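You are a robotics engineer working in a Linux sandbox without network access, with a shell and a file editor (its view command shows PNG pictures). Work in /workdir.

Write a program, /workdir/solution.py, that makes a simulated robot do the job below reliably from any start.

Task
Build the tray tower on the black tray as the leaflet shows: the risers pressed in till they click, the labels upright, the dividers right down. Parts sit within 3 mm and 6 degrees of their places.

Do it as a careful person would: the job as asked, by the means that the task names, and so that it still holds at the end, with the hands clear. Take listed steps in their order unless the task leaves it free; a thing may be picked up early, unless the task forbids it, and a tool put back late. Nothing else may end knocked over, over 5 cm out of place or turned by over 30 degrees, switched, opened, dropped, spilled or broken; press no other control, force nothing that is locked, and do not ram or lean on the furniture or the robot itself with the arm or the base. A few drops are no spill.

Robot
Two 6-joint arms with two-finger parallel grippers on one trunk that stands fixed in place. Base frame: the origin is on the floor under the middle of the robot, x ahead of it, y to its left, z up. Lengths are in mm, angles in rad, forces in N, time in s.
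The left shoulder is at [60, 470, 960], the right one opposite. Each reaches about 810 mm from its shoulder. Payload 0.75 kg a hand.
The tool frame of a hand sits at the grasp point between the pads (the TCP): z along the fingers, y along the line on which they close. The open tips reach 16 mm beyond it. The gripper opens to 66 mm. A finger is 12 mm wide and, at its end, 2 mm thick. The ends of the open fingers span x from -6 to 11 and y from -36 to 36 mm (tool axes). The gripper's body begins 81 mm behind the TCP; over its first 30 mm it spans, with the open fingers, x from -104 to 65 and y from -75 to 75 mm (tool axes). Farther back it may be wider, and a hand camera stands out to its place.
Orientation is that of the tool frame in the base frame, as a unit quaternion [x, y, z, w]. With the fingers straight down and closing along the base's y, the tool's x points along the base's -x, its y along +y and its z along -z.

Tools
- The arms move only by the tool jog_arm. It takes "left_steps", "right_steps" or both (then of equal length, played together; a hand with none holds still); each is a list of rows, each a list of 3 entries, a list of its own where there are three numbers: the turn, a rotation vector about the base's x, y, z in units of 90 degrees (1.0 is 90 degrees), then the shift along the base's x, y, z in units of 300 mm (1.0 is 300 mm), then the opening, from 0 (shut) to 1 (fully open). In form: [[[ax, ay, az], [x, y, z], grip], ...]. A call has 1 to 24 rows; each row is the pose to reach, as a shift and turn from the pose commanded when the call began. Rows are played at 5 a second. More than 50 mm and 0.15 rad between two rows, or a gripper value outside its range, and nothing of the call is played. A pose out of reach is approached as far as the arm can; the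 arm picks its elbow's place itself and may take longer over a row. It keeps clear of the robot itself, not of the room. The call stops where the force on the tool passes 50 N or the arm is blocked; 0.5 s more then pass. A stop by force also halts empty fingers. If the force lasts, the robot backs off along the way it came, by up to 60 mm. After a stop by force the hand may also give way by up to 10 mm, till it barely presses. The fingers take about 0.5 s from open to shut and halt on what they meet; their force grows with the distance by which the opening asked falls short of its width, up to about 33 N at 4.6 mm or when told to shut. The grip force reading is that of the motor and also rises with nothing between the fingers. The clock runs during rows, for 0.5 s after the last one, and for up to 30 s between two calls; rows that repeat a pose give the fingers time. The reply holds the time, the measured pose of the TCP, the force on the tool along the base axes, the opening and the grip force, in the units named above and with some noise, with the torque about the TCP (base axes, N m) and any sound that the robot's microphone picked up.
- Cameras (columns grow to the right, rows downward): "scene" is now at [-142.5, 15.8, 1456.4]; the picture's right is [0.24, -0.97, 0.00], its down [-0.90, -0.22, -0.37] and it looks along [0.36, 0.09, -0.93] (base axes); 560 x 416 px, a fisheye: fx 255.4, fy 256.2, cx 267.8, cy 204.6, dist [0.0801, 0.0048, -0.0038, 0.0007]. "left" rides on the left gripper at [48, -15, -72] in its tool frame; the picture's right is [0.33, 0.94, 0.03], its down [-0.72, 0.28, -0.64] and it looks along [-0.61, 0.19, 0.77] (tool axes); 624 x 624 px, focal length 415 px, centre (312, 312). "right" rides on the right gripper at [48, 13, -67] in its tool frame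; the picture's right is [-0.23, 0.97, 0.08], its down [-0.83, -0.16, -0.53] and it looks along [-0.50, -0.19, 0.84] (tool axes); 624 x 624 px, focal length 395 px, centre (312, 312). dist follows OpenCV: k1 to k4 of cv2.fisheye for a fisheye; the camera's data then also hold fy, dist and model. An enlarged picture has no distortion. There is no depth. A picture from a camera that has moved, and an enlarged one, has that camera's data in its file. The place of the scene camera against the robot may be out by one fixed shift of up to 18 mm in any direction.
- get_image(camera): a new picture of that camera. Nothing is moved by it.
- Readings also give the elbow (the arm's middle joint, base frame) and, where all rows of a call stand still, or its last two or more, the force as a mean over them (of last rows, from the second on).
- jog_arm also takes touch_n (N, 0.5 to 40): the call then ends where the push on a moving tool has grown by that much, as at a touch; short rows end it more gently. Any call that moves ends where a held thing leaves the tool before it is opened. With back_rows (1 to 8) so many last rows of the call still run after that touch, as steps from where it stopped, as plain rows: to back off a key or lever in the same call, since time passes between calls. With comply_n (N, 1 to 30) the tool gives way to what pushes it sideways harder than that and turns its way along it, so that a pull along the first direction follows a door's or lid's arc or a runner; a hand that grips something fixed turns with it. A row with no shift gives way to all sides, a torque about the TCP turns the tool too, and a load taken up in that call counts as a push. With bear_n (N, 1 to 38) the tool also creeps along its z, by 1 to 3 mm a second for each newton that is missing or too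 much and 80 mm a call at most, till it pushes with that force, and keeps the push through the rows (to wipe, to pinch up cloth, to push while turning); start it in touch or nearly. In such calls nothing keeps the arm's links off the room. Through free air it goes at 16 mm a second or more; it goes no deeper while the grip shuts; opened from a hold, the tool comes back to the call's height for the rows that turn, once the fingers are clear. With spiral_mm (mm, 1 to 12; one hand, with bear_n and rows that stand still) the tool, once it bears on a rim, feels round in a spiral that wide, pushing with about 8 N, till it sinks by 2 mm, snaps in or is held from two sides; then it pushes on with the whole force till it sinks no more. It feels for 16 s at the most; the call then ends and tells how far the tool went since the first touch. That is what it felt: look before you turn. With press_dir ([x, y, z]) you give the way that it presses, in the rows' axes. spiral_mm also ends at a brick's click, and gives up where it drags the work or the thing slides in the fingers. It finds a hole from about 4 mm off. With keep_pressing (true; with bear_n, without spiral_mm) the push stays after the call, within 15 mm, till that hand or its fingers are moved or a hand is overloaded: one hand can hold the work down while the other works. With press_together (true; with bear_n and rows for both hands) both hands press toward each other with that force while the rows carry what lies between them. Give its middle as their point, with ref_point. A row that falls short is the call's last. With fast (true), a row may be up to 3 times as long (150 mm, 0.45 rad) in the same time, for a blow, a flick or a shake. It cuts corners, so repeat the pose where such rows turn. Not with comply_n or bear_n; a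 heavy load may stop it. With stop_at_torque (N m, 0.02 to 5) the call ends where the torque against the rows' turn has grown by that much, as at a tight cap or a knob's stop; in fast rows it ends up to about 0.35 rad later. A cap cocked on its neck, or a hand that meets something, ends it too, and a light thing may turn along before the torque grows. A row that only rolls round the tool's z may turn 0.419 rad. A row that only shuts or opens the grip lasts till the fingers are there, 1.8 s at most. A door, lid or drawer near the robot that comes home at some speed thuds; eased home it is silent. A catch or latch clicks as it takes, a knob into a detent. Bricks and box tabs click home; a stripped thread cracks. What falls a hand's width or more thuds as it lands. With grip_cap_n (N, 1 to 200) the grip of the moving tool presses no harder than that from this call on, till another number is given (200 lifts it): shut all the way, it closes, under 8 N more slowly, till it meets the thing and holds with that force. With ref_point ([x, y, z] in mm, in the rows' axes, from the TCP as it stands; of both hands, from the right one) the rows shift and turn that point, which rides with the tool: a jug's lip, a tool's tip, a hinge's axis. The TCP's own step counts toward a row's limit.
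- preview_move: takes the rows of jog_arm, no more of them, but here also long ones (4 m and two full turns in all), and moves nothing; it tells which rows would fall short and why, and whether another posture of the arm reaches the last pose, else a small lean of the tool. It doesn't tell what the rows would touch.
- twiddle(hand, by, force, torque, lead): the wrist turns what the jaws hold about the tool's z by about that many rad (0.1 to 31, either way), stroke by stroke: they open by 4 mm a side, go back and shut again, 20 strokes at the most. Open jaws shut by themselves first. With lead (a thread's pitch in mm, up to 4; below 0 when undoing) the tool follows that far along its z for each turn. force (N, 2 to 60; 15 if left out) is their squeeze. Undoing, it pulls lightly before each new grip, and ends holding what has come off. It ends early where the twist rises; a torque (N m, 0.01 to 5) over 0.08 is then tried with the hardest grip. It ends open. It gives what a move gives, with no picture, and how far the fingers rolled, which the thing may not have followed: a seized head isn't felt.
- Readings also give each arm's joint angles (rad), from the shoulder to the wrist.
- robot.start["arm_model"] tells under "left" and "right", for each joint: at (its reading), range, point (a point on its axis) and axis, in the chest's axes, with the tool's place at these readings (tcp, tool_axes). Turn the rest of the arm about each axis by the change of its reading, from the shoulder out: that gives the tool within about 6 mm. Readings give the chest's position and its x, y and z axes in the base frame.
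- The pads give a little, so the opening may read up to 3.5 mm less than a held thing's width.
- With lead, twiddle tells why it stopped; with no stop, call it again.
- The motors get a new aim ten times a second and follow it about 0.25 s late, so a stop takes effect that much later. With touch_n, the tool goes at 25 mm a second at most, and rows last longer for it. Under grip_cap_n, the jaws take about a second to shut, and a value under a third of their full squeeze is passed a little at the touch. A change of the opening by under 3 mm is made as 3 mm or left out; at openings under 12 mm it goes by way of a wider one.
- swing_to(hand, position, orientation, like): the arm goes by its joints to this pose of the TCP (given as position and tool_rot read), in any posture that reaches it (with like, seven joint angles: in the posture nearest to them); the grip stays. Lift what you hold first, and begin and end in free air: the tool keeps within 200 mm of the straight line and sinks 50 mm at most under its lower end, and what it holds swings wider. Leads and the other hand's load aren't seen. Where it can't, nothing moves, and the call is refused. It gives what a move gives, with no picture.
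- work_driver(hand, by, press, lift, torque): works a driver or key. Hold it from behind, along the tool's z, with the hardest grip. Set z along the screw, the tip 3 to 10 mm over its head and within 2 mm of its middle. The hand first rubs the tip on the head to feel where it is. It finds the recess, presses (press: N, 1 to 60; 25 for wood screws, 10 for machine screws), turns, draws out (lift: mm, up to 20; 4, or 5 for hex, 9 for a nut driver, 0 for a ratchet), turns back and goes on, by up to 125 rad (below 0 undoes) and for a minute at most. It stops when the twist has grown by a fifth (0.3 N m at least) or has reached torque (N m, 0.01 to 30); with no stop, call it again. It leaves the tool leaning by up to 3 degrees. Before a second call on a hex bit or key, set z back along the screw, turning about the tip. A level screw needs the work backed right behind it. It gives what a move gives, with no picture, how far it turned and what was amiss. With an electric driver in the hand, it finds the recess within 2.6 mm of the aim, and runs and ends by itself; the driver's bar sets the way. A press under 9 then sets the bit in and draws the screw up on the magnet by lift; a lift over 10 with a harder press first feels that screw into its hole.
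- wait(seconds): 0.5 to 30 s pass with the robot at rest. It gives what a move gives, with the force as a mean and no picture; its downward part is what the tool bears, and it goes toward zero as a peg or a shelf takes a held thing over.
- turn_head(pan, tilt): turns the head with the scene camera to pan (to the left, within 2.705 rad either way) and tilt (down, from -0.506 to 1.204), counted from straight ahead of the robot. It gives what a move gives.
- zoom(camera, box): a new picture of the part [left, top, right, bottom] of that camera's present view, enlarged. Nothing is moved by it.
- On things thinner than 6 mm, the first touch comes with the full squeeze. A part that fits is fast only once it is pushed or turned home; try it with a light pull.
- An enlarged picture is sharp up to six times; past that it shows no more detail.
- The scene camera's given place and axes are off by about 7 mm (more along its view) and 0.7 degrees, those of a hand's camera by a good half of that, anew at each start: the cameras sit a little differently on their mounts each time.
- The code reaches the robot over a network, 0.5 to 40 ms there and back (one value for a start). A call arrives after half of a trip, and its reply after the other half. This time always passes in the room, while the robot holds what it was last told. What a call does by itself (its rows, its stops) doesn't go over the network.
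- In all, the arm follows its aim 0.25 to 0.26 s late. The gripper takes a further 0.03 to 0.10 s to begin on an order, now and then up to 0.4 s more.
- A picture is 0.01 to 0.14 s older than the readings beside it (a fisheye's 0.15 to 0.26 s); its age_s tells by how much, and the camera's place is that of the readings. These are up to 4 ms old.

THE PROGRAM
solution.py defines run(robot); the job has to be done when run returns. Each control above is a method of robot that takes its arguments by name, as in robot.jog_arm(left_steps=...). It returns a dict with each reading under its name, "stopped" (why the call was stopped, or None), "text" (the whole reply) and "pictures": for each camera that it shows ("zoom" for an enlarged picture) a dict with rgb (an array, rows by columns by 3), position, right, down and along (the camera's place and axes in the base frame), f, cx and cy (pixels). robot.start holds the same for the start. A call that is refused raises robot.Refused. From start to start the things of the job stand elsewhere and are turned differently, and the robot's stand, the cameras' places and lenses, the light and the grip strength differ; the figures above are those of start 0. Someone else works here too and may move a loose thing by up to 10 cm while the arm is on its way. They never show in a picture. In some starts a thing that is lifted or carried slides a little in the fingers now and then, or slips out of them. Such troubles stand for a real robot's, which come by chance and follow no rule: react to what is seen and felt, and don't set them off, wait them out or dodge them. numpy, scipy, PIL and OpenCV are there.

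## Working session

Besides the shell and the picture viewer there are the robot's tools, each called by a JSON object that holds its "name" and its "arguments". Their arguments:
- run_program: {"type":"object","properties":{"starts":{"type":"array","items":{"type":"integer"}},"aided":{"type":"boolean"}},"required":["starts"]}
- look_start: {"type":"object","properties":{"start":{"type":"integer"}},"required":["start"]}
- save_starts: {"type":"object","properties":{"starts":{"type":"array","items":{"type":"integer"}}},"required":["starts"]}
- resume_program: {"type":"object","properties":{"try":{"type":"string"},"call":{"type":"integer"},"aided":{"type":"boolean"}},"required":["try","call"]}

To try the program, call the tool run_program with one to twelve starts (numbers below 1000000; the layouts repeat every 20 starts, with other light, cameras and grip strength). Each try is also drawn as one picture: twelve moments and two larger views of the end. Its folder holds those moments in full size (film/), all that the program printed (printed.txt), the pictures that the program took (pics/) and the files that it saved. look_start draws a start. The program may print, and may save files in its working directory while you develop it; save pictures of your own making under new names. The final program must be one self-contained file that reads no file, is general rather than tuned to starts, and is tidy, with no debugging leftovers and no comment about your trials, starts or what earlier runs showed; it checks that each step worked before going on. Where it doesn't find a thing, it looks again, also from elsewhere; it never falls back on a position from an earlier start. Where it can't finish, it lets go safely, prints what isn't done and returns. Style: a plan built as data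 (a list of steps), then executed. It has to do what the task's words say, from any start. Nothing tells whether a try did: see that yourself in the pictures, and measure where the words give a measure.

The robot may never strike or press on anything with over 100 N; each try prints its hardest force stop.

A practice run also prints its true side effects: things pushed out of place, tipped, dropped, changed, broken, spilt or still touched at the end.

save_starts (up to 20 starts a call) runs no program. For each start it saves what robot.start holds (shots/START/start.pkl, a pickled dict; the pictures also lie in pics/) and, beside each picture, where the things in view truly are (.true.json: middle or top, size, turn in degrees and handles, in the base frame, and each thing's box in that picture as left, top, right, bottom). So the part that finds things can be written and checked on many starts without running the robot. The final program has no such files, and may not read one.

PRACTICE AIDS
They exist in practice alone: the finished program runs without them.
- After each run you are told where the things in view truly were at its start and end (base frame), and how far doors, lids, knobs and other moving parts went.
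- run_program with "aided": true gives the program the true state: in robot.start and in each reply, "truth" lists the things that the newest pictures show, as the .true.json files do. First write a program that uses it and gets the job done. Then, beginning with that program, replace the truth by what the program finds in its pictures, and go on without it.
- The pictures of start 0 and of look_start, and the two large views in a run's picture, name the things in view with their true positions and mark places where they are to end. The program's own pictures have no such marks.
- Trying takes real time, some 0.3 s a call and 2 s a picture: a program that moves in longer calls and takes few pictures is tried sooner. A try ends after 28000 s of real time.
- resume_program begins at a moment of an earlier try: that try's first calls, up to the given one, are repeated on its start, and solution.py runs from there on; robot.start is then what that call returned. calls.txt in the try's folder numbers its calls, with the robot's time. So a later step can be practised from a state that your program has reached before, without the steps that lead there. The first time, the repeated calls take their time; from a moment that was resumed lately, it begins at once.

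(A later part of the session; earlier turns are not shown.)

```bash
cd /workdir && cat src/a_geom.py src/b_shapes.py src/c_vision.py
```

```text
from collections import namedtuple
from contextlib import suppress
from copy import copy
from itertools import permutations, product

import cv2
import numpy as np
from scipy.sparse.csgraph import dijkstra
from scipy.spatial import ConvexHull, KDTree
from scipy.spatial.transform import Rotation

DEG = np.pi / 180
X, Y, Z = np.eye(3)
norm = np.linalg.norm
inv = np.linalg.inv


# ---------------------------------------------------------------------------
# Poses: 4 x 4 matrices, lengths in mm
# ---------------------------------------------------------------------------

def pose(rotation=None, position=(0, 0, 0)):
    out = np.eye(4)
    out[:3, 3] = position
    if rotation is not None:
        out[:3, :3] = rotation
    return out


def rotation_of(vector):
    return cv2.Rodrigues(np.array(vector, float))[0]


def vector_of(rotation):
    return Rotation.from_matrix(rotation).as_rotvec()


def shift(x=0.0, y=0.0, z=0.0):
    return pose(position=(x, y, z))


def turn(axis, angle):
    return pose(rotation_of(axis * angle))


def carry(frame, points):
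    """Points given in a frame, in the axes that the frame itself is given in."""
    return np.asarray(points, float) @ frame[:3, :3].T + frame[:3, 3]


def nudged(frame, twist):
    """The frame shifted by twist[:3] and turned about its own origin by twist[3:]."""
    return pose(rotation_of(twist[3:]) @ frame[:3, :3], frame[:3, 3] + twist[:3])


def twist_to(goal, frame):
    """The twist that nudges the frame into the goal."""
    return np.r_[goal[:3, 3] - frame[:3, 3], vector_of(goal[:3, :3] @ frame[:3, :3].T)]


def yaw_of(frame):
    return np.arctan2(frame[1, 0], frame[0, 0])


def lean_of(frame):
    return np.arccos(np.clip(frame[2, 2], -1, 1))


def wrapped(angle):
    return (angle + np.pi) % (2 * np.pi) - np.pi


def unit(vectors):
    return vectors / np.maximum(norm(vectors, axis=-1, keepdims=True), 1e-12)


# ---------------------------------------------------------------------------
# Shapes: unions of convex solids, with the edges that a camera can see
# ---------------------------------------------------------------------------

def distances(points, planes, counts):
    """A lower bound on each point's distance from solids that have so many of the planes each; negative inside."""
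    heights = planes[:, :3] @ points.T + planes[:, 3:]
    return np.maximum.reduceat(heights, np.cumsum(counts) - counts).min(0)


class Shape:
    SPACING = 2.0

    def __init__(self, material):
        self.material = material
        self.solids = []
        self.creases = []
        self.marks = []
        self.flanks = []
        self.wires = []

    def count(self, length):
        return max(1, int(round(length / self.SPACING)))

    def along(self, start, end):
        n = self.count(norm(end - start))
        return start + (np.arange(n)[:, None] + 0.5) / n * (end - start)

    def solid(self, corners):
        corners = np.array(corners, float)
        hull = ConvexHull(corners)
        planes = hull.equations.round(5)
        self.solids.append((corners, np.unique(planes, axis=0)))
        for face, k in np.argwhere((planes[hull.neighbors] != planes[:, None]).any(2)):
            self.wires.append(self.along(*corners[np.delete(hull.simplices[face], k)]))
        return self

    def line(self, start, end):
        start, end = np.array(start, float), np.array(end, float)
        points = self.along(start, end)
        self.marks.append(np.c_[points, np.tile((end - start) / len(points), (len(points), 1))])

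    def ring(self, x, y, z, radius):
        n = self.count(3 * np.pi * radius)
        cos, sin = np.cos(np.arange(n) * 2 * np.pi / n), np.sin(np.arange(n) * 2 * np.pi / n)
        step = 2 * np.pi * radius / n
        self.marks.append(np.c_[x + radius * cos, y + radius * sin, np.full(n, z),
                                -step * sin, step * cos, np.zeros(n)])

    def prism(self, outline, axis, low, high):
        """A convex outline in the other two coordinates, drawn out along an axis."""
        low, high = sorted((low, high))
        lower = np.insert(np.array(outline, float), axis, low, axis=1)
        upper = np.insert(np.array(outline, float), axis, high, axis=1)
        up = np.eye(3)[axis]
        sides = unit(np.cross(np.roll(lower, -1, 0) - lower, up))
        sides *= np.sign(sides[0] @ (lower[0] - lower.mean(0)))
        for i in range(len(lower)):
            j = (i + 1) % len(lower)
            self.creases += [(lower[i], lower[j], sides[i], -up), (upper[i], upper[j], sides[i], up)]
            if sides[i] @ sides[j] < 0.8:
                self.creases.append((lower[j], upper[j], sides[i], sides[j]))
        return self.solid(np.r_[lower, upper])

    def box(self, x0, x1, y0, y1, z0, z1):
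        return self.prism([(x0, y0), (x1, y0), (x1, y1), (x0, y1)], 2, z0, z1)

    def lathe(self, x, y, profile):
        """A convex body of revolution about an upright axis; the profile lists (radius, z)."""
        profile = np.array(profile, float)
        for start, end in zip(profile, profile[1:]):
            samples = self.along(start, end)
            self.flanks.append(np.c_[np.tile((x, y), (len(samples), 1)), samples,
                                     np.tile((end - start) / len(samples), (len(samples), 1))])
        return self.solid([(x + r * np.cos(a), y + r * np.sin(a), z)
                           for r, z in profile for a in np.arange(12) * 30 * DEG])

    def finish(self):
        """Keeps of the solids' edges what no neighbouring solid covers or continues."""
        self.planes = np.concatenate([planes for _, planes in self.solids])
        self.counts = [len(planes) for _, planes in self.solids]
        edges = [np.zeros((0, 6))] + self.marks
        probes = [np.full((sum(map(len, edges)), 2, 3), 1e6)]
        for start, end, first, second in self.creases:
            points = self.along(start, end)
            edges.append(np.c_[points, np.tile((end - start) / len(points), (len(points), 1))])
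            aside = [0.3 * a - 0.1 * unit(b - a * (a @ b)) for a, b in ((first, second), (second, first))]
            probes.append(points[:, None] + np.array(aside))
        self.free = (self.distance(np.concatenate(probes).reshape(-1, 3)) > 0).reshape(-1, 2).all(1)
        self.all_edges = np.concatenate(edges)
        self.edges = self.all_edges[self.free]
        self.flanks = np.concatenate([np.zeros((0, 6))] + self.flanks)
        self.corners = np.concatenate([corners for corners, _ in self.solids])
        self.low, self.high = self.corners.min(0), self.corners.max(0)
        self.middle, self.radius = (self.low + self.high) / 2, norm(self.high - self.low) / 2
        wires = np.concatenate(self.wires)
        self.wires = wires[np.unique(wires // 4, axis=0, return_index=True)[1]]
        return self

    def distance(self, points):
        return distances(points, self.planes, self.counts)

    def above(self, height):
        """The same shape, sunk so deep in a holder that only its upper edges show."""
        shape = copy(self)
        shape.edges, shape.flanks = self.edges[self.edges[:, 2] >= height], self.flanks[self.flanks[:, 3] >= height]
        return shape

    def contour(self, eye):
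        """Edge samples as rows of point and step, with the flanks of round parts as seen from the eye."""
        x, y, r, z, dr, dz = self.flanks.T
        cos = (r + dr / dz * (eye[2] - z)) / np.maximum(np.hypot(eye[0] - x, eye[1] - y), 1e-6)
        bearing = np.arctan2(eye[1] - y, eye[0] - x)
        rows = [self.edges]
        for side in (-1, 1):
            a = bearing + side * np.arccos(np.clip(cos, -1, 1))
            rows.append(np.c_[x + r * np.cos(a), y + r * np.sin(a), z,
                              dr * np.cos(a), dr * np.sin(a), dz][abs(cos) < 0.97])
        return np.concatenate(rows)


# ---------------------------------------------------------------------------
# The kit and the robot as shapes. The kit's common scale is measured at run time.
# A part's origin is the middle of its foot; x runs along its length, for a tray from front to back.
# ---------------------------------------------------------------------------

HALF_LENGTH, HALF_WIDTH, WALL, FLOOR = 118.0, 88.0, 2.7, 3.0
MEMO_HEIGHT, FRONT_HEIGHT, PEN_HEIGHT = 39.1, 17.2, 31.1
SOCKETS = [(x, y) for x in (85.1, -85.1) for y in (-94.55, 94.55)]
NOTCHES = (56.07, 0.0, -56.07)
PLATE_HEIGHT, PLATE_HALF = 28.0, 1.5
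RISER_LENGTH, RISER_RADIUS, PIN_RADIUS, LOWER_SHOULDER, UPPER_SHOULDER = 74.7, 6.55, 3.8, 17.9, 63.7
RISER_SEAT, STOREY = 22.0, 86.4
RACK_HEIGHT, RACK_FLOOR = 26.0, 7.8
RACK_HOLES = [(x, y, RACK_FLOOR) for x in (-60.0, -20.0, 20.0, 60.0) for y in (-18.9, 18.9)]
PINCH = np.array([2.5, 0.0, 11.0])      # where the toed-in pads hold, in the tool's axes


def with_sockets(shape, height):
    for x, y in SOCKETS:
        shape.lathe(x, y, [(8.95, 0), (8.95, height)])
        for z, radius in ((0, 8.95), (height, 8.95), (height - 1, 4.0)):
            shape.ring(x, y, z, radius)
    return shape.finish()


def memo_tray(material):
    shape, front, back = Shape(material), -HALF_LENGTH, HALF_LENGTH
    shape.box(front, back, -HALF_WIDTH, HALF_WIDTH, 0, FLOOR)
    shape.box(back - WALL, back, -HALF_WIDTH, HALF_WIDTH, FLOOR, MEMO_HEIGHT)
    shape.box(front, front + WALL, WALL - HALF_WIDTH, HALF_WIDTH - WALL, FLOOR, FRONT_HEIGHT)
    shape.box(front - 7, front, -34, 34, 0, FLOOR)
    flank = [(front, FLOOR), (back - WALL, FLOOR), (back - WALL, MEMO_HEIGHT),
             (front + 22.3, MEMO_HEIGHT), (front, FRONT_HEIGHT)]
    for side in (-1, 1):
        shape.prism(flank, 1, side * HALF_WIDTH, side * (HALF_WIDTH - WALL))
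        shape.box(front - 3.95, front, side * 30.6, side * 34, FLOOR, 17.5)
        shape.box(front - 7, front - 3.95, side * 24.1, side * 34, FLOOR, 16.3)
    return with_sockets(shape, MEMO_HEIGHT)


def pen_tray():
    shape, length, width = Shape("white"), HALF_LENGTH - WALL, HALF_WIDTH - WALL
    shape.box(-HALF_LENGTH, HALF_LENGTH, -HALF_WIDTH, HALF_WIDTH, 0, FLOOR)
    for side in (-1, 1):
        shape.box(side * HALF_LENGTH, side * length, -HALF_WIDTH, HALF_WIDTH, FLOOR, PEN_HEIGHT)
        shape.box(-length, length, side * HALF_WIDTH, side * width, FLOOR, PEN_HEIGHT)
        for cheek in (-1, 1):
            rib = np.array([(1.85, FLOOR), (5.1, FLOOR), (5.1, 30.2), (3.35, 30.2), (1.85, 26.2)]) * (cheek, 1)
            shape.prism(rib, 0, side * length, side * (length - 5.15))
            for x in NOTCHES:
                shape.prism(rib + (x, 0), 1, side * width, side * (width - 5.15))
    return with_sockets(shape, PEN_HEIGHT)


def plate(material, length, notches=(), web=(0, PLATE_HEIGHT)):
    """An upright plate; of each notch only the web between two heights is left."""
    shape = Shape(material)
    ends = [-length / 2] + [x + side * 1.85 for x in sorted(notches) for side in (-1, 1)] + [length / 2]
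    for i, (start, end) in enumerate(zip(ends, ends[1:])):
        shape.box(start, end, -PLATE_HALF, PLATE_HALF, *(web if i % 2 else (0, PLATE_HEIGHT)))
    return shape.finish()


def riser():
    shape = Shape("steel")
    shape.lathe(0, 0, [(2.9, 0), (3.97, 1.8), (3.97, LOWER_SHOULDER)])
    shape.lathe(0, 0, [(RISER_RADIUS, LOWER_SHOULDER), (RISER_RADIUS, UPPER_SHOULDER)])
    shape.lathe(0, 0, [(PIN_RADIUS, UPPER_SHOULDER), (PIN_RADIUS, 70.6), (2.0, RISER_LENGTH)])
    for z, radius in ((0, 2.9), (LOWER_SHOULDER, RISER_RADIUS), (UPPER_SHOULDER, RISER_RADIUS), (RISER_LENGTH, 2.0)):
        shape.ring(0, 0, z, radius)
    return shape.finish()


def block(length, width, height):
    return Shape("wood").box(-length / 2, length / 2, -width / 2, width / 2, 0, height).finish()


def on_leaflet(right, up):
    """A point of the leaflet's leaning page, from its lower left corner."""
    return np.array([up * np.sin(32 * DEG), -right, up * np.cos(32 * DEG)])


def leaflet(size):
    page = size * np.array([on_leaflet(right, up) for right in (0, 417) for up in (0, 299)])
    return Shape("white").solid(np.r_[page, page[1::2] * (1, 1, 0)]).finish()


def finger_edges(side):
    """The edges that a hand camera sees of a finger whose tip lies at y = 0 of the tool."""
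    shape = Shape("black")
    near_tip, far_tip, near_nail, far_nail, far_root, near_root, back, window, far_sill, near_sill = np.array([
        (7.95, -0.06, 15.79), (-2.09, -0.06, 15.34), (7.66, 1.61, 16.31), (-2.09, 1.61, 15.34),
        (-23.88, 6.11, -44.54), (19.59, 6.11, -44.37), (13.81, 15.2, -14.39),
        (1.57, 1.84, -1.79), (-13.73, 6.11, -44.5), (9.95, 6.11, -44.41)]) * (1, side, 1)
    for start, end in ((near_tip, far_tip), (near_tip, near_nail), (far_tip, far_root), (near_nail, back),
                       (near_tip, near_root), (window, far_sill), (window, near_sill)):
        shape.line(start, end)
    return shape.solid([near_tip, far_tip, near_nail, far_nail, far_root, near_root, back,
                        far_root + (0, side * 8, 0), near_root + (-3, side * 16, 0)]).finish()


def finger(side):
    shape = Shape("robot")
    shape.solid([(x, side * y, 16.4) for x in (-2.6, 8.5) for y in (-0.4, 2)]
                + [(x, side * y, -60) for x in (-30, 24) for y in (7, 37)])
    shape.solid([(x, side * y, z) for x, z in ((16, -20), (28, -36), (28, -85), (-36, -85), (-30, -60)) for y in (6, 34)])
    return shape.finish()


def palm():
    shape = Shape("robot").box(-45, 28, -64, 64, -115, -81).box(-32, 32, -34, 34, -225, -115)
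    return shape.box(-104, -45, -28, 28, -135, -81).box(28, 70, -32, 32, -100, -68).finish()


def limb(half, start, end):
    return Shape("robot").box(-half, half, -half, half, start, end).finish()


def trunk():
    shape = Shape("robot").box(-200, 200, -620, 620, 780, 835)
    for side in (-1, 1):
        shape.lathe(60, side * 470, [(100, 835), (75, 1000)])
    return shape.finish()


# ---------------------------------------------------------------------------
# Pictures, and fitting shapes to their edges
# ---------------------------------------------------------------------------

# Weights on log red, green and blue that are higher on a material than around it.
TINTS = {
    "black": (-0.33, -0.34, -0.33),
    "blue": (-1.0, 0.0, 1.0),
    "red": (1.0, -1.0, 0.0),
    "green": (-1.0, 1.0, 0.0),
    "teal": (-1.0, 0.7, 0.3),
    "orange": (1.1, -0.7, -0.3),
    "wood": (1.0, 0.0, -1.0),
}

# Bounds on a material's log brightness, log red over green and log blue over green, against the table's.
COLOURS = {
    "black": ((-3.0, -0.25, -0.12), (-0.7, 0.2, 0.3)),
    "white": ((-0.45, -0.12, -0.12), (0.6, 0.12, 0.15)),
    "steel": ((-1.3, -0.25, -0.25), (0.3, 0.25, 0.35)),
    "blue": ((-3.0, -2.0, 0.3), (0.5, -0.15, 2.0)),
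    "red": ((-3.0, 0.45, -0.85), (0.5, 3.0, 0.6)),
    "green": ((-3.0, -2.0, -2.0), (0.5, -0.12, -0.15)),
    "teal": ((-3.0, -2.0, -0.35), (0.5, -0.17, 0.35)),
    "orange": ((-3.0, 0.33, -3.0), (0.5, 1.3, -0.2)),
    "wood": ((-1.5, 0.07, -0.7), (0.3, 0.38, -0.15)),
}
LOOK_ALIKES = {"green": "teal", "red": "orange"}


class View:
    """An undistorted picture with its camera's data and its edges."""
    BINS = 16

    def __init__(self, picture):
        self.rgb = np.asarray(picture["rgb"])
        self.size = np.array(self.rgb.shape[1::-1])
        self.focal = float(picture["f"])
        self.centre = np.array([picture["cx"], picture["cy"]]) - 0.5
        axes = np.c_[picture["right"], picture["down"], picture["along"]]
        self.stated = pose(Rotation.from_matrix(axes).as_matrix(), picture["position"])
        self.fine = cv2.GaussianBlur(self.rgb.astype(np.float32), (0, 0), 0.6)
        self.soft = cv2.GaussianBlur(self.rgb.astype(np.float32), (0, 0), 1.0)
        self.logs = np.log(self.soft + 12)
        self.grain = max(0.15, float(np.median(norm(np.diff(self.fine[::3], axis=1), axis=2))))
        self.maps = {}

    def project(self, points):
        return points[..., :2] / np.maximum(points[..., 2:], 1.0) * self.focal + self.centre

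    def rays(self, pixels):
        return np.c_[(pixels - self.centre) / self.focal, np.ones(len(pixels))]

    def inside(self, pixels, margin=0):
        return ((pixels >= margin) & (pixels <= self.size - 1 - margin)).all(-1)

    @staticmethod
    def sample(image, pixels):
        grid = pixels.reshape(len(pixels), -1, 2).astype(np.float32)
        values = cv2.remap(image, grid, None, cv2.INTER_LINEAR, borderMode=cv2.BORDER_REPLICATE)
        return values.reshape(pixels.shape[:-1] + image.shape[2:])

    def mask(self, material, table):
        """The pixels that may show a material, given the table's colour."""
        red, green, blue = np.moveaxis(np.log((self.soft + 4) / (table + 4)), 2, 0)
        traits = np.dstack([(red + green + blue) / 3, red - green, blue - green])
        return cv2.inRange(traits, *COLOURS[material])

    def edge_distances(self, material):
        """For each direction, every pixel's distance to the next edge that bounds the material that way.

        Without a material any edge counts, whichever of its sides is the brighter.
        """
        if material not in self.maps:
            image = self.logs @ np.float32(TINTS[material])[:, None] if material else np.sqrt(self.soft + 12)
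            gx, gy = (cv2.Sobel(image, cv2.CV_32F, *order, scale=1 / 8).reshape(image.shape)
                      for order in ((1, 0), (0, 1)))
            best = (gx * gx + gy * gy).argmax(2)[..., None]
            gx, gy = (np.take_along_axis(g, best, 2)[..., 0] for g in (gx, gy))
            floor = max(0.015 if material else 0.04, 2.0 * np.median(np.hypot(gx, gy)[::3, ::3]))
            edges = cv2.Canny(np.int16(gx * 50 / floor), np.int16(gy * 50 / floor), 50, 100, L2gradient=True)
            rows, columns = np.nonzero(edges)
            facing = np.arctan2(gy[rows, columns], gx[rows, columns])
            planes = []
            for k in range(self.BINS if material else self.BINS // 2):
                agree = np.cos(facing - k * 2 * np.pi / self.BINS)
                chosen = (agree if material else abs(agree)) > np.cos(22 * DEG)
                blank = np.ones(edges.shape, np.uint8)
                blank[rows[chosen], columns[chosen]] = 0
                far = cv2.distanceTransform(blank, cv2.DIST_L2, 3)
                planes.append(np.pad(np.uint8(np.minimum(far, 127) * 2)[1:-1, 1:-1], 1, constant_values=255))
            self.maps[material] = np.array(planes)
        return self.maps[material]


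def first_hits(view, shapes, frames, pixels):
    """For each pixel the depth and index of the first shape on its ray, -1 where there is none."""
    rays = view.rays(pixels)
    depth, owner = np.full(len(rays), np.inf), np.full(len(rays), -1)

    def within(corners, chosen):
        if corners[:, 2].max() < 1:
            return chosen[:0]
        if corners[:, 2].min() < 1:
            return chosen
        box, at = view.project(corners), pixels[chosen]
        return chosen[((at >= box.min(0)) & (at <= box.max(0))).all(1)]

    for index, (shape, frame) in enumerate(zip(shapes, frames)):
        near = within(carry(frame, shape.corners), np.arange(len(rays)))
        if not len(near):
            continue
        back = inv(frame)
        for corners, planes in shape.solids:
            chosen = within(carry(frame, corners), near)
            if not len(chosen):
                continue
            slope = (planes[:, :3] @ back[:3, :3]) @ rays[chosen].T + 1e-12
            cut = -(planes[:, :3] @ back[:3, 3] + planes[:, 3] + 0.05)[:, None] / slope
            enter = np.where(slope < 0, cut, -np.inf).max(0)
            hit = (enter < np.where(slope > 0, cut, np.inf).min(0)) & (enter > 0) & (enter < depth[chosen])
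            depth[chosen[hit]], owner[chosen[hit]] = enter[hit], index
    return depth, owner


class Sight:
    """What one picture should show: shapes, of which the first few are matched and the rest only hide them.

    arrange(x) gives the shapes' frames in the camera's axes for the unknowns x.
    """

    def __init__(self, view, shapes, arrange, matched):
        self.view, self.shapes, self.arrange, self.matched = view, shapes, arrange, matched

    def select(self, x, most=2500):
        """Chooses the edge samples that are in plain view."""
        view, frames = self.view, self.arrange(x)
        rows = [shape.contour(inv(frame)[:3, 3]) for shape, frame in zip(self.shapes[:self.matched], frames)]
        self.owner = np.concatenate([np.full(len(r), i) for i, r in enumerate(rows)])
        self.rows = np.concatenate(rows)
        self.sign = np.ones(len(self.rows))
        points, pixels, normals, lengths = self.image_of(frames)
        keep = np.nonzero((points[:, 2] > 15) & view.inside(pixels, 4) & (lengths > 0.25))[0]
        stride = 1 + len(keep) // most
        keep = keep[::stride]
        keep = keep[first_hits(view, self.shapes, frames, pixels[keep])[0] > points[keep, 2] - 0.4]
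        beside = np.r_[pixels[keep] + 1.2 * normals[keep], pixels[keep] - 1.2 * normals[keep]]
        materials = np.array([shape.material for shape in self.shapes] + [""])
        ahead, behind = materials[first_hits(view, self.shapes, frames, beside)[1]].reshape(2, -1)
        self.rows, self.owner = self.rows[keep], self.owner[keep]
        own = materials[self.owner]
        self.outline = (ahead == own) != (behind == own)
        self.sign = np.where(ahead == own, 1.0, -1.0)
        other = np.where(ahead == own, behind, ahead)
        tinted = self.outline & np.isin(own, list(TINTS)) & ~np.isin(other, ("steel", "robot"))
        self.tint = np.where(tinted, own, "")
        self.length = np.minimum(lengths[keep], 8.0) * stride
        self.weight = self.length * np.where(self.outline | (own == "white"), 1.0, 0.4)

    def placed(self, frames):
        frames = np.array(frames[:self.matched])[self.owner]
        return np.einsum("nij,nj->ni", frames[:, :3, :3], self.rows[:, :3]) + frames[:, :3, 3], frames

    def image_of(self, frames):
        points, each = self.placed(frames)
        pixels = self.view.project(points)
        steps = np.einsum("nij,nj->ni", each[:, :3, :3], self.rows[:, 3:6])
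        steps = (self.view.project(points + 0.01 * steps) - pixels) * 100
        return points, pixels, unit(steps[:, ::-1] * (-1, 1)) * self.sign[:, None], norm(steps, axis=1)

    def linearise(self, x):
        _, self.pixels, self.normals, _ = self.image_of(self.arrange(x))
        moved = [self.view.project(self.placed(self.arrange(x + step))[0]) for step in np.eye(len(x)) * 1e-3]
        self.motion = (np.stack(moved, -1) - self.pixels[..., None]) * 1e3

    def closeness(self, places, tolerance):
        """The weight of the samples that lie near a fitting edge, for each of many guesses.

        places(chosen, axis) gives a pixel coordinate for each guess and each chosen sample.
        """
        view, total = self.view, 0.0
        worth = np.float32(1 / (1 + (np.arange(256) / 2 / tolerance) ** 2))
        worth[255] = 0.25
        stride = max(1, len(self.rows) // 250)
        for material in np.unique(self.tint):
            chosen = np.nonzero(self.tint == material)[0][::stride]
            maps = view.edge_distances(material)
            facing = np.arctan2(self.normals[chosen, 1], self.normals[chosen, 0])
            index = np.int32(np.round(facing * view.BINS / (2 * np.pi))) % len(maps)
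            for axis in (1, 0):
                at = np.clip(places(chosen, axis) + 0.5, 0, int(view.size[axis]) - 1)
                index = index * np.int32(view.size[axis]) + at.astype(np.int32)
            total = total + worth.take(maps.take(index)) @ np.float32(self.weight[chosen]) * stride
        return total

    def stepped(self, steps):
        """The places of the samples after small steps in the unknowns."""
        steps, motion, pixels = np.float32(steps), np.float32(self.motion), np.float32(self.pixels)
        return lambda chosen, axis: steps @ motion[chosen, axis].T + pixels[chosen, axis]

    def shifted(self, shifts):
        """The places of the samples after shifts of any size along the camera's axes."""
        points, _, self.normals, _ = self.image_of(self.arrange(None))
        points = np.float32(points.T)[:, None] + np.float32(shifts.T)[:, :, None]
        pixels = points[:2] / points[2] * self.view.focal + np.float32(self.view.centre)[:, None, None]
        return lambda chosen, axis: pixels[axis][:, chosen]

    def match(self, tolerance):
        """For each sample, how far along its normal the picture's edge lies and how clear that edge is."""
        view, reach = self.view, np.arange(-5.0, 5.01, 0.5)
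        across = self.pixels[:, None] + reach[:, None] * self.normals[:, None]
        along = (self.normals[:, ::-1] * (-1, 1))[:, None]
        profile = np.mean([view.sample(view.fine, across + k * along) for k in (-2, -1, 0, 1, 2)], axis=0)
        slope = norm(profile[:, 3:] - profile[:, :-3], axis=2) / 1.5
        rise = np.log((profile[:, 3:] + 12) / (profile[:, :-3] + 12))
        fitting = np.ones(slope.shape, bool)
        for material in set(self.tint) - {""}:
            fitting[self.tint == material] = rise[self.tint == material] @ TINTS[material] > 0
        before, at, after = slope[:, :-2], slope[:, 1:-1], slope[:, 2:]
        offsets = reach[2:-3] + 0.25 + 0.25 * (after - before) / np.maximum(2 * at - before - after, 1e-6)
        clear = at ** 2 / (at ** 2 + (1.2 * view.grain + 1.0) ** 2)
        clear *= (at >= before) & (at > after) & fitting[:, 1:-1]
        best = (clear * at ** 0.5 / (1 + (offsets / tolerance) ** 2)).argmax(1)[:, None]
        self.clear = np.take_along_axis(clear, best, 1)[:, 0]
        self.offset = np.clip(np.take_along_axis(offsets, best, 1)[:, 0], -5, 5)


class Fit:
    """The unknowns x, standard normal beforehand, that lay the shapes of the sights on the pictures' edges."""
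    TRUST = 80.0

    def __init__(self, sights, size, tries=1500, start=None):
        self.x = np.zeros(size) if start is None else np.array(start, float)
        self.covariance, self.support, self.seen = np.eye(size), 0.0, 0.0
        self.sights = sights
        if tries and self.prepare():
            self.search(tries)
        if self.prepare():
            self.refine()

    def prepare(self):
        for sight in self.sights:
            sight.select(self.x)
        self.sights = [sight for sight in self.sights if len(sight.rows) > 4]
        for sight in self.sights:
            sight.linearise(self.x)
        return bool(self.sights)

    def search(self, tries):
        """Draws guesses at random and scatters the best of them again, ever more narrowly."""
        random, size = np.random.default_rng(0), len(self.x)
        total = sum(sight.weight.sum() for sight in self.sights)
        metric = sum(np.einsum("n,nai,naj->ij", s.weight, s.motion, s.motion) for s in self.sights) / total
        gains, axes = np.linalg.eigh(metric)
        gains = np.sqrt(np.maximum(gains, 1e-9))
        steps = np.r_[np.zeros((1, size)), random.normal(size=(2 * tries, size)) * 1.2]
        spread = max(gains.max() / 3, 1.5)
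        while True:
            score = sum(s.closeness(s.stepped(steps), np.clip(spread, 1.2, 8.0)) for s in self.sights) / total
            best = steps[np.argsort(0.5 * ((steps + self.x) ** 2).sum(1) - self.TRUST * score)[:30]]
            if spread < 0.7:
                break
            spread *= 0.7
            scatter = random.normal(size=(tries // 2, size)) * np.minimum(spread / gains, 0.5)
            steps = np.r_[best, best[np.arange(len(scatter)) % len(best)] + scatter @ axes.T]
        self.x = self.x + best[0]

    def refine(self):
        for tolerance in (2.0, 1.3, 1.0, 0.8):
            slopes, offsets, weights = [], [], []
            for sight in self.sights:
                if tolerance < 2:
                    sight.linearise(self.x)
                sight.match(1.5 * tolerance)
                slopes.append(np.einsum("na,nai->ni", sight.normals, sight.motion))
                offsets.append(sight.offset)
                weights.append(sight.weight * sight.clear / (8 + sight.weight.sum() / 300))
            slopes, offsets, weights = map(np.concatenate, (slopes, offsets, weights))
            step = np.zeros(len(self.x))
            for _ in range(4):
                robust = weights / (1 + ((offsets - slopes @ step) / tolerance) ** 2) ** 2
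                self.covariance = inv(np.eye(len(step)) + (slopes.T * robust) @ slopes)
                step = self.covariance @ ((slopes.T * robust) @ offsets - self.x)
            self.x = self.x + step
        for sight in self.sights:
            left = sight.offset - np.einsum("na,nai->ni", sight.normals, sight.motion) @ step
            sight.found = (abs(left) < 1.0) & (sight.clear > 0.5)
        self.seen = sum(sight.weight.sum() for sight in self.sights)
        self.support = sum(sight.weight @ sight.found for sight in self.sights) / self.seen
```

```bash
cd /workdir && cat src/d_kin.py src/e_world.py src/f_arm.py
```

```text
# ---------------------------------------------------------------------------
# Kinematics of one arm
# ---------------------------------------------------------------------------

class Chain:
    """Six joints: swing, shoulder, elbow, forearm roll, wrist and tool roll, counted alike for both arms."""
    AXES = np.array([Z, Y, Y, Z, Y, Z])
    MOVING = [0, 1, 3, 4, 5, 6]

    def __init__(self, model, chest):
        points = np.array(model["point"]) + chest
        self.shoulder = points[1]
        self.forearm = norm(points[5] - points[3])
        self.hand = norm(np.array(model["tcp"]) + chest - points[5])
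        stated = np.array(model["axis"])[self.MOVING]
        rotation, self.signs = np.eye(3), np.ones(6)
        for j, angle in enumerate(np.array(model["at"])[self.MOVING]):
            self.signs[j] = np.sign(stated[j] @ rotation @ self.AXES[j])
            rotation = rotation @ rotation_of(self.AXES[j] * angle * self.signs[j])
            if j == 1:
                self.upper = (rotation.T @ (points[3] - points[1])) * (1, 0, 1)
        self.crank = np.arctan2(self.upper[0], self.upper[2])
        self.limits = np.sort(np.array(model["range"])[self.MOVING] * self.signs[:, None])
        self.links = np.array([0 * Z, self.upper, self.forearm * Z, 0 * Z, 0 * Z, self.hand * Z])

    def forward(self, angles):
        """The tool's pose, and each joint's place and axis."""
        rotation, point, points, axes = np.eye(3), self.shoulder, [], []
        for axis, angle, link in zip(self.AXES, angles, self.links):
            points.append(point)
            axes.append(rotation @ axis)
            rotation = rotation @ rotation_of(axis * angle)
            point = point + rotation @ link
        return pose(rotation, point), np.array(points), np.array(axes)

    def jacobian(self, angles):
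        tool, points, axes = self.forward(angles)
        return np.c_[np.cross(axes, tool[:3, 3] - points), axes].T

    def inverse(self, tool):
        """Joint angles with the elbow up, for a pose or an array of them; out of reach, those of the straight arm."""
        x, y, z = np.moveaxis(tool[..., :3, 3] - self.hand * tool[..., :3, 2] - self.shoulder, -1, 0)
        upper, square = norm(self.upper), x * x + y * y + z * z
        bend = np.arccos(np.clip((square - upper ** 2 - self.forearm ** 2) / (2 * upper * self.forearm), -1, 1))
        lift = np.arctan2(self.forearm * np.sin(bend), upper + self.forearm * np.cos(bend))
        swing, shoulder, elbow = np.arctan2(y, x), np.arctan2(np.hypot(x, y), z) - lift - self.crank, bend + self.crank
        x, y, z = np.moveaxis(tool[..., :3, :3], (-2, -1), (0, 1))
        x, y = x * np.cos(swing) + y * np.sin(swing), y * np.cos(swing) - x * np.sin(swing)
        pitch = shoulder + elbow
        x, z = x * np.cos(pitch) - z * np.sin(pitch), z * np.cos(pitch) + x * np.sin(pitch)
        return np.stack([swing, shoulder, elbow, np.arctan2(y[2], x[2]),
                         np.arccos(np.clip(z[2], -1, 1)), np.arctan2(z[1], -z[0])], -1)

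    def limbs(self, angles):
        """Frames at the shoulder and the elbow, with z along the upper arm and the forearm."""
        _, points, axes = self.forward(angles)
        return [pose(np.c_[np.cross(axes[1], along), axes[1], along], point)
                for point, along in zip(points[1:3], unit(np.diff(points[1:4], axis=0)))]


# ---------------------------------------------------------------------------
# What is believed about the room: a tree of poses with one joint Gaussian over their errors
# ---------------------------------------------------------------------------

def doubt(x=0.0, y=0.0, z=0.0, roll=0.0, pitch=0.0, yaw=0.0):
    """Standard deviations of a pose, given in mm and degrees."""
    return np.array([x, y, z, roll * DEG, pitch * DEG, yaw * DEG])


def all_round(mm, degrees):
    return doubt(mm, mm, mm, degrees, degrees, degrees)


def flat(mm, degrees):
    return doubt(mm, mm, yaw=degrees)


def lever(arm):
    """Maps a twist about one point to the same twist about a point that lies the arm away from it."""
    return np.block([[np.eye(3), np.cross(np.eye(3), arm).T], [np.zeros((3, 3)), np.eye(3)]])


class Node:
    """A pose against a parent's, with six unknowns: a twist in the parent's axes."""

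    def __init__(self, world, parent, local, sigma=doubt(), shape=None, name=""):
        self.world, self.shape, self.name = world, shape, name
        self.span = world.enlist(self)
        self.put(parent, local, sigma)

    @property
    def scale(self):
        return 1.0

    def frame(self):
        if self.parent is None:
            return self.local
        return self.parent.frame() @ pose(self.local[:3, :3], self.local[:3, 3] * self.parent.scale)

    def sized(self, frame=None):
        """The map from the shape's own measures to the room, where it is or with its origin at a frame."""
        return (self.frame() if frame is None else frame) * (self.scale, self.scale, self.scale, 1)

    def put(self, parent, local, sigma):
        self.parent, self.local = parent, local
        self.world.covariance[self.span] = self.world.covariance[:, self.span] = 0
        self.loosen(sigma)

    def attach(self, parent, sigma=doubt(), frame=None):
        """Hands the node on to another parent, where it is or at a frame in the room."""
        local = inv(parent.frame()) @ (self.frame() if frame is None else frame)
        self.put(parent, pose(local[:3, :3], local[:3, 3] / parent.scale), sigma)

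    def loosen(self, sigma, pivot=None):
        """Allows for a move of that size, turning about a point of the parent or its own origin."""
        spread = np.diag(sigma) if pivot is None else lever(self.local[:3, 3] - pivot) * sigma
        self.world.covariance[self.span, self.span] += spread @ spread.T

    def correct(self, step):
        self.local = nudged(self.local, np.r_[step[:3] / (self.parent.scale if self.parent else 1), step[3:]])

    def influence(self, point):
        """The twist about a point of the room that each of the six unknowns brings about."""
        axes = self.parent.frame()[:3, :3] if self.parent else np.eye(3)
        return lever(point - self.frame()[:3, 3]) @ np.kron(np.eye(2), axes)

    def lineage(self):
        return [self] + (self.parent.lineage() if self.parent else [])

    def motion(self, point):
        """The same for all unknowns, of which the first is the kit's relative scale."""
        out = np.zeros((6, len(self.world.covariance)))
        for node in self.lineage():
            out[:, node.span] = node.influence(point)
            if isinstance(node.parent, Thing):
                out[:3, 0] += node.frame()[:3, 3] - node.parent.frame()[:3, 3]
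        return out


class Thing(Node):
    """A piece of the kit; without a parent, it is not known where it is."""

    def __init__(self, world, kind):
        super().__init__(world, None, pose(), shape=kind.shape, name=kind.name)
        self.kind, self.misses = kind, 0
        self.lifted = self.clicked = self.fitted = False

    @property
    def scale(self):
        return self.world.scale

    def middle(self):
        return carry(self.sized(), self.shape.middle)

    def corners(self):
        return carry(self.sized(), self.shape.corners)

    def lose(self, misses=0):
        self.misses += misses
        self.put(None, self.frame(), doubt())

    def is_elusive(self):
        """Whether it has fallen or been missed twice running, so that only a close look can be trusted."""
        return self.misses >= 2

    def in_hand(self):
        return any(isinstance(node, Joints) for node in self.lineage())

    def unsettle(self, times=1.0):
        """Allows for so many times the little that a thing may have moved unseen, in a hand or on its support."""
        if self.in_hand():
            self.loosen(times * doubt(0.7, 0.15, 0.7, 0.7, 1.5, 0.3), PINCH)
            return
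        sigma = times * all_round(0.5, 0.5 / self.shape.radius / DEG)
        if isinstance(self.parent, Thing):
            self.loosen(sigma / 4 if self.fitted else sigma)
            self.parent.unsettle(times)
        else:
            self.loosen(sigma if self.kind.raised else sigma * (1, 1, 0, 0, 0, 1))


class Joints(Node):
    """An arm's tool against its base; the six unknowns are the errors of the joint readings."""

    def __init__(self, world, parent, chain, angles):
        self.chain, self.angles, self.offsets = chain, angles, np.zeros(6)
        super().__init__(world, parent, chain.forward(angles)[0], np.array([1.3, 0.7, 0.7, 3.5, 2.8, 2.8]) * DEG)

    def correct(self, step):
        self.offsets = self.offsets + step
        self.local = self.chain.forward(self.angles + self.offsets)[0]

    def influence(self, point):
        return super().influence(point) @ self.chain.jacobian(self.angles + self.offsets)


class World:
    def __init__(self):
        self.scale, self.covariance, self.nodes = 1.0, np.array([[0.06 ** 2]]), []

    def enlist(self, node):
        self.nodes.append(node)
        self.covariance = np.pad(self.covariance, (0, 6))
        return slice(len(self.covariance) - 6, len(self.covariance))

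    def bodies(self):
        return [node for node in self.nodes if node.shape and node.parent]

    def correct(self, step):
        self.scale *= 1 + step[0]
        for node in self.nodes:
            node.correct(step[node.span])

    def snapshot(self):
        return self.scale, self.covariance.copy(), [dict(vars(node)) for node in self.nodes]

    def restore(self, snapshot):
        self.scale, self.covariance = snapshot[0], snapshot[1].copy()
        for node, state in zip(self.nodes, snapshot[2]):
            vars(node).update(state)


class Look:
    """Things fitted to shots, each a view and its camera's node. Nothing is believed till it is accepted."""
    UNITS = np.array([1, 1, 1, 60, 60, 60])

    def __init__(self, world, shots, things, tries=1500, hiding=None):
        self.world, self.things = world, things
        bodies = things + [body for body in (world.bodies() if hiding is None else hiding) if body not in things]
        slopes = np.array([[self.slope(camera, thing) for thing in things] for _, camera in shots])
        weighed = (slopes * self.UNITS[:, None]).reshape(-1, slopes.shape[-1])
        variances, axes = np.linalg.eigh(weighed @ world.covariance @ weighed.T)
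        kept = variances >= min(0.03 ** 2, variances.max())
        self.gain = world.covariance @ weighed.T @ axes[:, kept] / np.sqrt(variances[kept])
        sights = [Sight(view, [body.shape for body in bodies],
                        self.arranger([inv(camera.frame()) @ body.sized() for body in bodies], slope @ self.gain),
                        len(things)) for (view, camera), slope in zip(shots, slopes)]
        self.fit = Fit(sights, kept.sum(), tries)

    @staticmethod
    def slope(camera, thing):
        """How the thing seems to move before the camera with each unknown."""
        eye, place = camera.frame(), thing.frame()[:3, 3]
        out = thing.motion(place) - camera.motion(place)
        if isinstance(thing, Thing):
            out[:3, 0] -= place - eye[:3, 3]
        return np.kron(np.eye(2), eye[:3, :3].T) @ out

    @classmethod
    def spot(cls, camera, thing, slack):
        """Notes that a thing lies within some mm of the camera's ray on which it is believed to be."""
        world, ray = thing.world, unit(carry(inv(camera.frame()), thing.frame()[:3, 3]))
        slope = np.cross(np.eye(3), ray) @ cls.slope(camera, thing)[:3]
        shared = world.covariance @ slope.T
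        world.covariance -= shared @ inv(slope @ shared + slack ** 2 * np.eye(3)) @ shared.T

    @staticmethod
    def arranger(frames, twists):
        return lambda x: [nudged(frame, twist) for frame, twist in zip(frames, twists @ x)] + frames[len(twists):]

    def tally(self, thing):
        """How many pixels of the thing's edges should show, and the share of them that does."""
        index = self.things.index(thing)
        seen = sum(sight.weight[sight.owner == index].sum() for sight in self.fit.sights)
        found = sum(sight.weight[(sight.owner == index) & sight.found].sum() for sight in self.fit.sights)
        return seen, found / max(seen, 1.0)

    def follow(self):
        """Moves the belief to the fit without growing any surer."""
        self.world.correct(self.gain @ self.fit.x)

    def accept(self):
        self.follow()
        self.world.covariance -= self.gain @ (np.eye(len(self.fit.x)) - self.fit.covariance) @ self.gain.T


def observe(world, shots, things, tries=1500):
    """Fits things to shots, each also from farther off if it fits poorly. Gives those that are not recognised."""
    def fitted(chosen, count):
        Look(world, shots, chosen, count).follow()
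        return Look(world, shots, chosen, tries=0)

    start, look = world.snapshot(), fitted(things, tries)
    for thing in things:
        for times in (6, 15) if thing.in_hand() else (6,):
            share, before = look.tally(thing)[1], world.snapshot()
            if share < 0.75:
                thing.unsettle(times)
                if fitted([thing], 3000).fit.support > share + 0.08:
                    look = Look(world, shots, things, tries=0)
                else:
                    world.restore(before)
    missed = [thing for thing in things if look.tally(thing)[1] < 0.45]
    if missed:
        world.restore(start)
    else:
        look.accept()
    return missed


# ---------------------------------------------------------------------------
# The arms and the cameras
# ---------------------------------------------------------------------------

FULL_OPENING = 66.0
FINGERS, FINGER_EDGES, PALM = [finger(1), finger(-1)], [finger_edges(1), finger_edges(-1)], palm()
LIMBS = [limb(45, 150, 330), limb(36, -30, 300)]


class Trouble(Exception):
    """Something went otherwise than planned."""


class Stopped(Trouble):
    """The robot has cut a move short."""


class Arm:
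    STICTION = np.array([2.2, 13.5, 7.0, 1.7, 3.0, 2.2]) / 1000     # how far a joint trails its aim
    STIFFNESS = np.array([89.0, 210.0, 370.0, 80.0, 90.0, 35.0]) * 1000
    PLAY = all_round(0.45, 0.14)

    def __init__(self, robot, world, name):
        self.robot, self.world, self.name, self.reply, self.other = robot, world, name, robot.start, None
        self.side = 1 if name == "left" else -1
        self.chain = Chain(robot.start["arm_model"][name], np.array(robot.start["chest position"]))
        self.aim, self.opening = self.chain.inverse(self.reading()), FULL_OPENING
        self.held, self.grasp, self.exit, self.clicked = None, None, None, False
        self.base = Node(world, None, pose())
        self.base.loosen(doubt(6, 4, 3, 0.3, 0.3, 0.1), self.chain.shoulder)
        self.joints = Joints(world, self.base, self.chain, self.aim)
        self.hand = Node(world, self.joints, pose(), self.PLAY, PALM)
        self.fingers = [Node(world, self.hand, pose(), shape=shape) for shape in FINGERS]
        self.mount = Node(world, self.hand, pose(), all_round(3.5, 0.25))
        self.camera = Node(world, self.mount, pose())
        self.limbs = [Node(world, self.base, pose(), shape=shape) for shape in LIMBS]
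        self.limits = self.chain.limits.copy()
        self.limits[[2, 4], 0] = self.chain.crank + 0.15, 0.15       # a straight elbow or wrist can't be steered
        self.note(robot.start)

    def read(self, what):
        return np.array(self.reply[f"{self.name}_{what}"])

    def reading(self):
        return pose(Rotation.from_quat(self.read("tool_rot")).as_matrix(), self.read("position"))

    @property
    def angles(self):
        return self.joints.angles

    def note(self, reply):
        """Takes in new readings. What was learnt of the hand's play fades as the arm moves on."""
        self.reply = reply
        angles = self.chain.inverse(self.reading())
        kept = np.exp(-norm(angles - self.angles) / 0.6)
        self.joints.angles = angles
        self.joints.correct(np.zeros(6))
        self.hand.local = nudged(pose(), kept * twist_to(self.hand.local, pose()))
        self.world.covariance[self.hand.span] *= kept
        self.world.covariance[:, self.hand.span] *= kept
        self.hand.loosen(self.PLAY * np.sqrt(1 - kept ** 2))
        for node, side in zip(self.fingers, (1, -1)):
            node.local = shift(y=side * self.read("grip_width") / 2)
        for node, frame in zip(self.limbs, self.chain.limbs(angles + self.joints.offsets)):
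            node.local = frame

    def strain(self, angles, leeway=0.0):
        """How awkward postures are; endless beyond the joints' limits."""
        spare = np.minimum(angles - self.limits[:, 0], self.limits[:, 1] - angles)
        cost = 5 * (np.maximum((0.3, 0.3, 0.7, 0.4, 0.5, 0.4) - spare, 0) ** 2).sum(-1)
        return np.where(spare.min(-1) > 0.08 - leeway, cost + 0.12 * angles[..., 3] ** 2 + 0.02 * angles[..., 5] ** 2, np.inf)

    def tool_at(self, angles):
        return self.base.frame() @ self.chain.forward(angles + self.joints.offsets)[0] @ self.hand.local

    def solve(self, tool):
        """The joint readings at which the tool truly has that pose."""
        return self.chain.inverse(inv(self.base.frame()) @ tool @ inv(self.hand.local)) - self.joints.offsets

    def drawn_in(self, tool, rise, back):
        """The joint readings for a pose so much higher and nearer to the shoulder."""
        return self.solve(shift(*rise * Z - back * unit((tool[:3, 3] - self.chain.shoulder) * (1, 1, 0))) @ tool)

    def send(self, aims):
        """Plays aims for the joints, one to a row."""
        for first in range(0, len(aims), 24):
            start, batch = self.chain.forward(self.aim)[0], aims[first:first + 24]
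            twists = [twist_to(self.chain.forward(aim)[0], start) for aim in batch]
            rows = [[(t[3:] / (90 * DEG)).tolist(), (t[:3] / 300).tolist(), self.opening / FULL_OPENING]
                    for t in twists]
            try:
                reply = self.robot.jog_arm(**{f"{self.name}_steps": rows})
            except self.robot.Refused as refusal:
                raise Trouble(f"a move of the {self.name} arm was refused: {refusal}") from refusal
            self.note(reply)
            self.other.note(reply)
            self.aim = self.angles if reply["stopped"] else batch[-1]
            self.clicked |= "heard: snap" in reply["text"]
            self.check_hold()
            self.other.check_hold()
            if reply["stopped"]:
                raise Stopped(f"the {self.name} arm was stopped: {reply['stopped']}")

    def check_hold(self):
        if self.held and not self.feels_part():
            part, self.held = self.held, None
            part.lose(2)
            raise Trouble(f"the {part.name} has slipped out of the fingers")

    def ramp(self, start, end, stride):
        """Aims from one to another, with the tool going at most a stride of mm to a row."""
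        steps = [self.chain.jacobian(start + share * (end - start)) @ (end - start) for share in (0, 0.25, 0.5, 0.75, 1)]
        rows = max(max(norm(step[:3]) / stride, norm(step[3:]) / min(0.13, stride / 150)) for step in steps)
        return list(np.linspace(start, end, int(rows) + 2)[1:])

    def follow(self, path, stride=35.0, rest=1):
        """Goes through free air by way of joint angles, leading each joint by its stiction."""
        aims, last, lead = [self.aim], self.angles, np.clip(self.aim - self.angles, -self.STICTION, self.STICTION)
        for angles in path:
            before, last = last, angles
            lead = np.where(abs(angles - before) > 0.0008, np.sign(angles - before) * self.STICTION, lead)
            aims += self.ramp(aims[-1], angles + lead, stride)
        self.send(aims[1:] + aims[-1:] * rest)
        dragged = (self.angles - before) * np.sign(lead) > 0.002
        self.aim = self.angles + np.where(dragged, lead, np.clip(self.aim - self.angles, -self.STICTION, self.STICTION))

    def glide(self, tool, stride=12.0, rest=1):
        """Goes straight to a pose nearby."""
        start = self.hand.frame()
        twist = twist_to(tool, start)
        shares = np.linspace(0, 1, int(norm(twist[:3]) / 15) + 2)[1:]
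        self.follow([self.solve(nudged(start, share * twist)) for share in shares], stride, rest)

    def settle(self, tool, points, tolerance):
        """Moves toward a pose till the given points of the tool are within a tolerance."""
        for _ in range(3):
            if norm((carry(self.hand.frame(), points) - carry(tool, points)) * (1, 1, 0.5), axis=-1).max() > tolerance:
                self.follow([self.solve(tool)], 10.0)

    def bear(self, tool, trim, force):
        """Aims for a pose with a trim, and so far beyond it that the soft joints push down there with a force."""
        angles = self.solve(shift(*trim) @ tool)
        lead = np.clip((self.solve(shift(z=-1 - force / 8) @ tool) - self.angles) / 0.001, -1, 1) * self.STICTION
        wrench = np.r_[-Z, np.cross(tool[:3, :3] @ PINCH, -Z)] * force
        aim = angles + lead + self.chain.jacobian(angles + self.joints.offsets).T @ wrench / self.STIFFNESS
        self.send(self.ramp(self.aim, aim, 6.0))

    def miss(self, tool):
        return carry(self.hand.frame(), PINCH) - carry(tool, PINCH)

    def press(self, tool, limit, beyond=0.0, sway=0 * X, detour=lambda height: 0 * X):
        """Pushes down to a pose or some mm beyond, harder where it sticks, up to a force or a click.

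        Where it sticks well short of the pose, it also sways from side to side, ever wider.
        """
        force, trim, step, stalls, height = 0.0, np.zeros(3), 3.0, 0, self.miss(tool)[2]
        with suppress(Stopped):
            while height > 1 - beyond and not self.clicked:
                swaying = sway.any() and height > 3
                aside = detour(height) + swaying * sway * max(stalls - 1, 0) * (-1) ** stalls
                self.bear(shift(*aside + max(height - step, -beyond - 1) * Z) @ tool, trim, force)
                miss = self.miss(tool) - detour(height)
                gained, height = height - miss[2], min(height, miss[2])
                stalls = stalls + 1 if gained < 0.8 else 0
                if stalls > 1 + 4 * swaying and force >= limit:
                    break
                trim = np.clip(trim - 0.5 * miss * (1, 1, 0), -3 - force / 3, 3 + force / 3)
                force = np.clip(force + (2.2 + force / 16 if stalls else (step - gained) / 2), 0, limit)
                step = np.clip(2 * gained, 1.0, 4.0)
        if stalls or beyond:
            self.send(self.ramp(self.aim, self.angles, 15.0))

    def grip(self, opening):
        self.opening = float(opening)
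        self.send([self.aim] * 3)

    def feels_part(self):
        return self.grasp.width * 0.6 - 0.8 < self.read("grip_width") < self.grasp.width * 1.2 + 3

    def take(self, part):
        """Notes that the part is now centred between the shut fingers."""
        local = max(inv(self.hand.frame()) @ part.frame() @ part.kind.turns,
                    key=lambda local: np.trace(local[:3, :3] @ self.grasp.rotation))
        part.put(self.hand, shift(y=-carry(part.sized(local), self.grasp.point)[1]) @ local, doubt())
        part.loosen(doubt(1, 0.4, 1, 3, 2, 1), PINCH)
        self.held, self.exit = part, None
        part.shape, part.misses, part.lifted, part.clicked = part.kind.shape, 0, True, False

    def withdraw(self):
        """Leaves a tight place by the way that was noted on entering it; fingers that carry nothing open first."""
        if self.opening == 0 and not self.held:
            self.grip(self.grasp.opening)
        if self.exit is not None:
            self.glide(self.exit, 8.0 if self.held else 12.0)
            self.exit = None

    def shoot(self):
        view = View(self.robot.get_image(camera=self.name)["pictures"][self.name])
        self.camera.local = inv(self.reading()) @ view.stated
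        return view, self.camera

    def find_fingers(self):
        """Learns from a picture of the fingers where the camera sits on the hand."""
        for node, shape in zip(self.fingers, FINGER_EDGES):
            node.shape = shape
            node.put(self.hand, node.local, doubt(0.1, 0.2, 0.1))
        look = Look(self.world, [self.shoot()], self.fingers, hiding=[])
        if look.fit.support > 0.55:
            look.accept()
        for node, shape in zip(self.fingers, FINGERS):
            node.shape = shape
        return look.fit.support > 0.55


class Head:
    def __init__(self, robot, world):
        self.robot = robot
        robot.turn_head(pan=0.0, tilt=0.85)
        self.lens = robot.get_image(camera="scene")["pictures"]["scene"]
        self.stated = View(self.lens).stated
        self.camera = Node(world, None, self.stated, all_round(11, 0.6))

    def shoot(self, points, margin=6):
        """An enlarged picture that holds these points of the room."""
        x, y, z = carry(inv(self.camera.frame()), points).T
        angle = np.arctan2(np.hypot(x, y), z)
        radius = angle * np.polyval(np.r_[self.lens["dist"][::-1], 1], angle ** 2) / np.hypot(x, y)
        pixels = np.c_[self.lens["cx"] + self.lens["f"] * radius * x, self.lens["cy"] + self.lens["fy"] * radius * y]
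        size = np.array(self.lens["rgb"].shape[1::-1])
        half = np.clip(np.ptp(pixels, axis=0).max() / 2 + margin, 42, size.min() / 2 - 1)
        middle = np.clip((pixels.min(0) + pixels.max(0)) / 2, half, size - half)
        box = [int(edge) for edge in np.r_[middle - half, middle + half]]
        return View(self.robot.zoom(camera="scene", box=box)["pictures"]["zoom"]), self.camera
```

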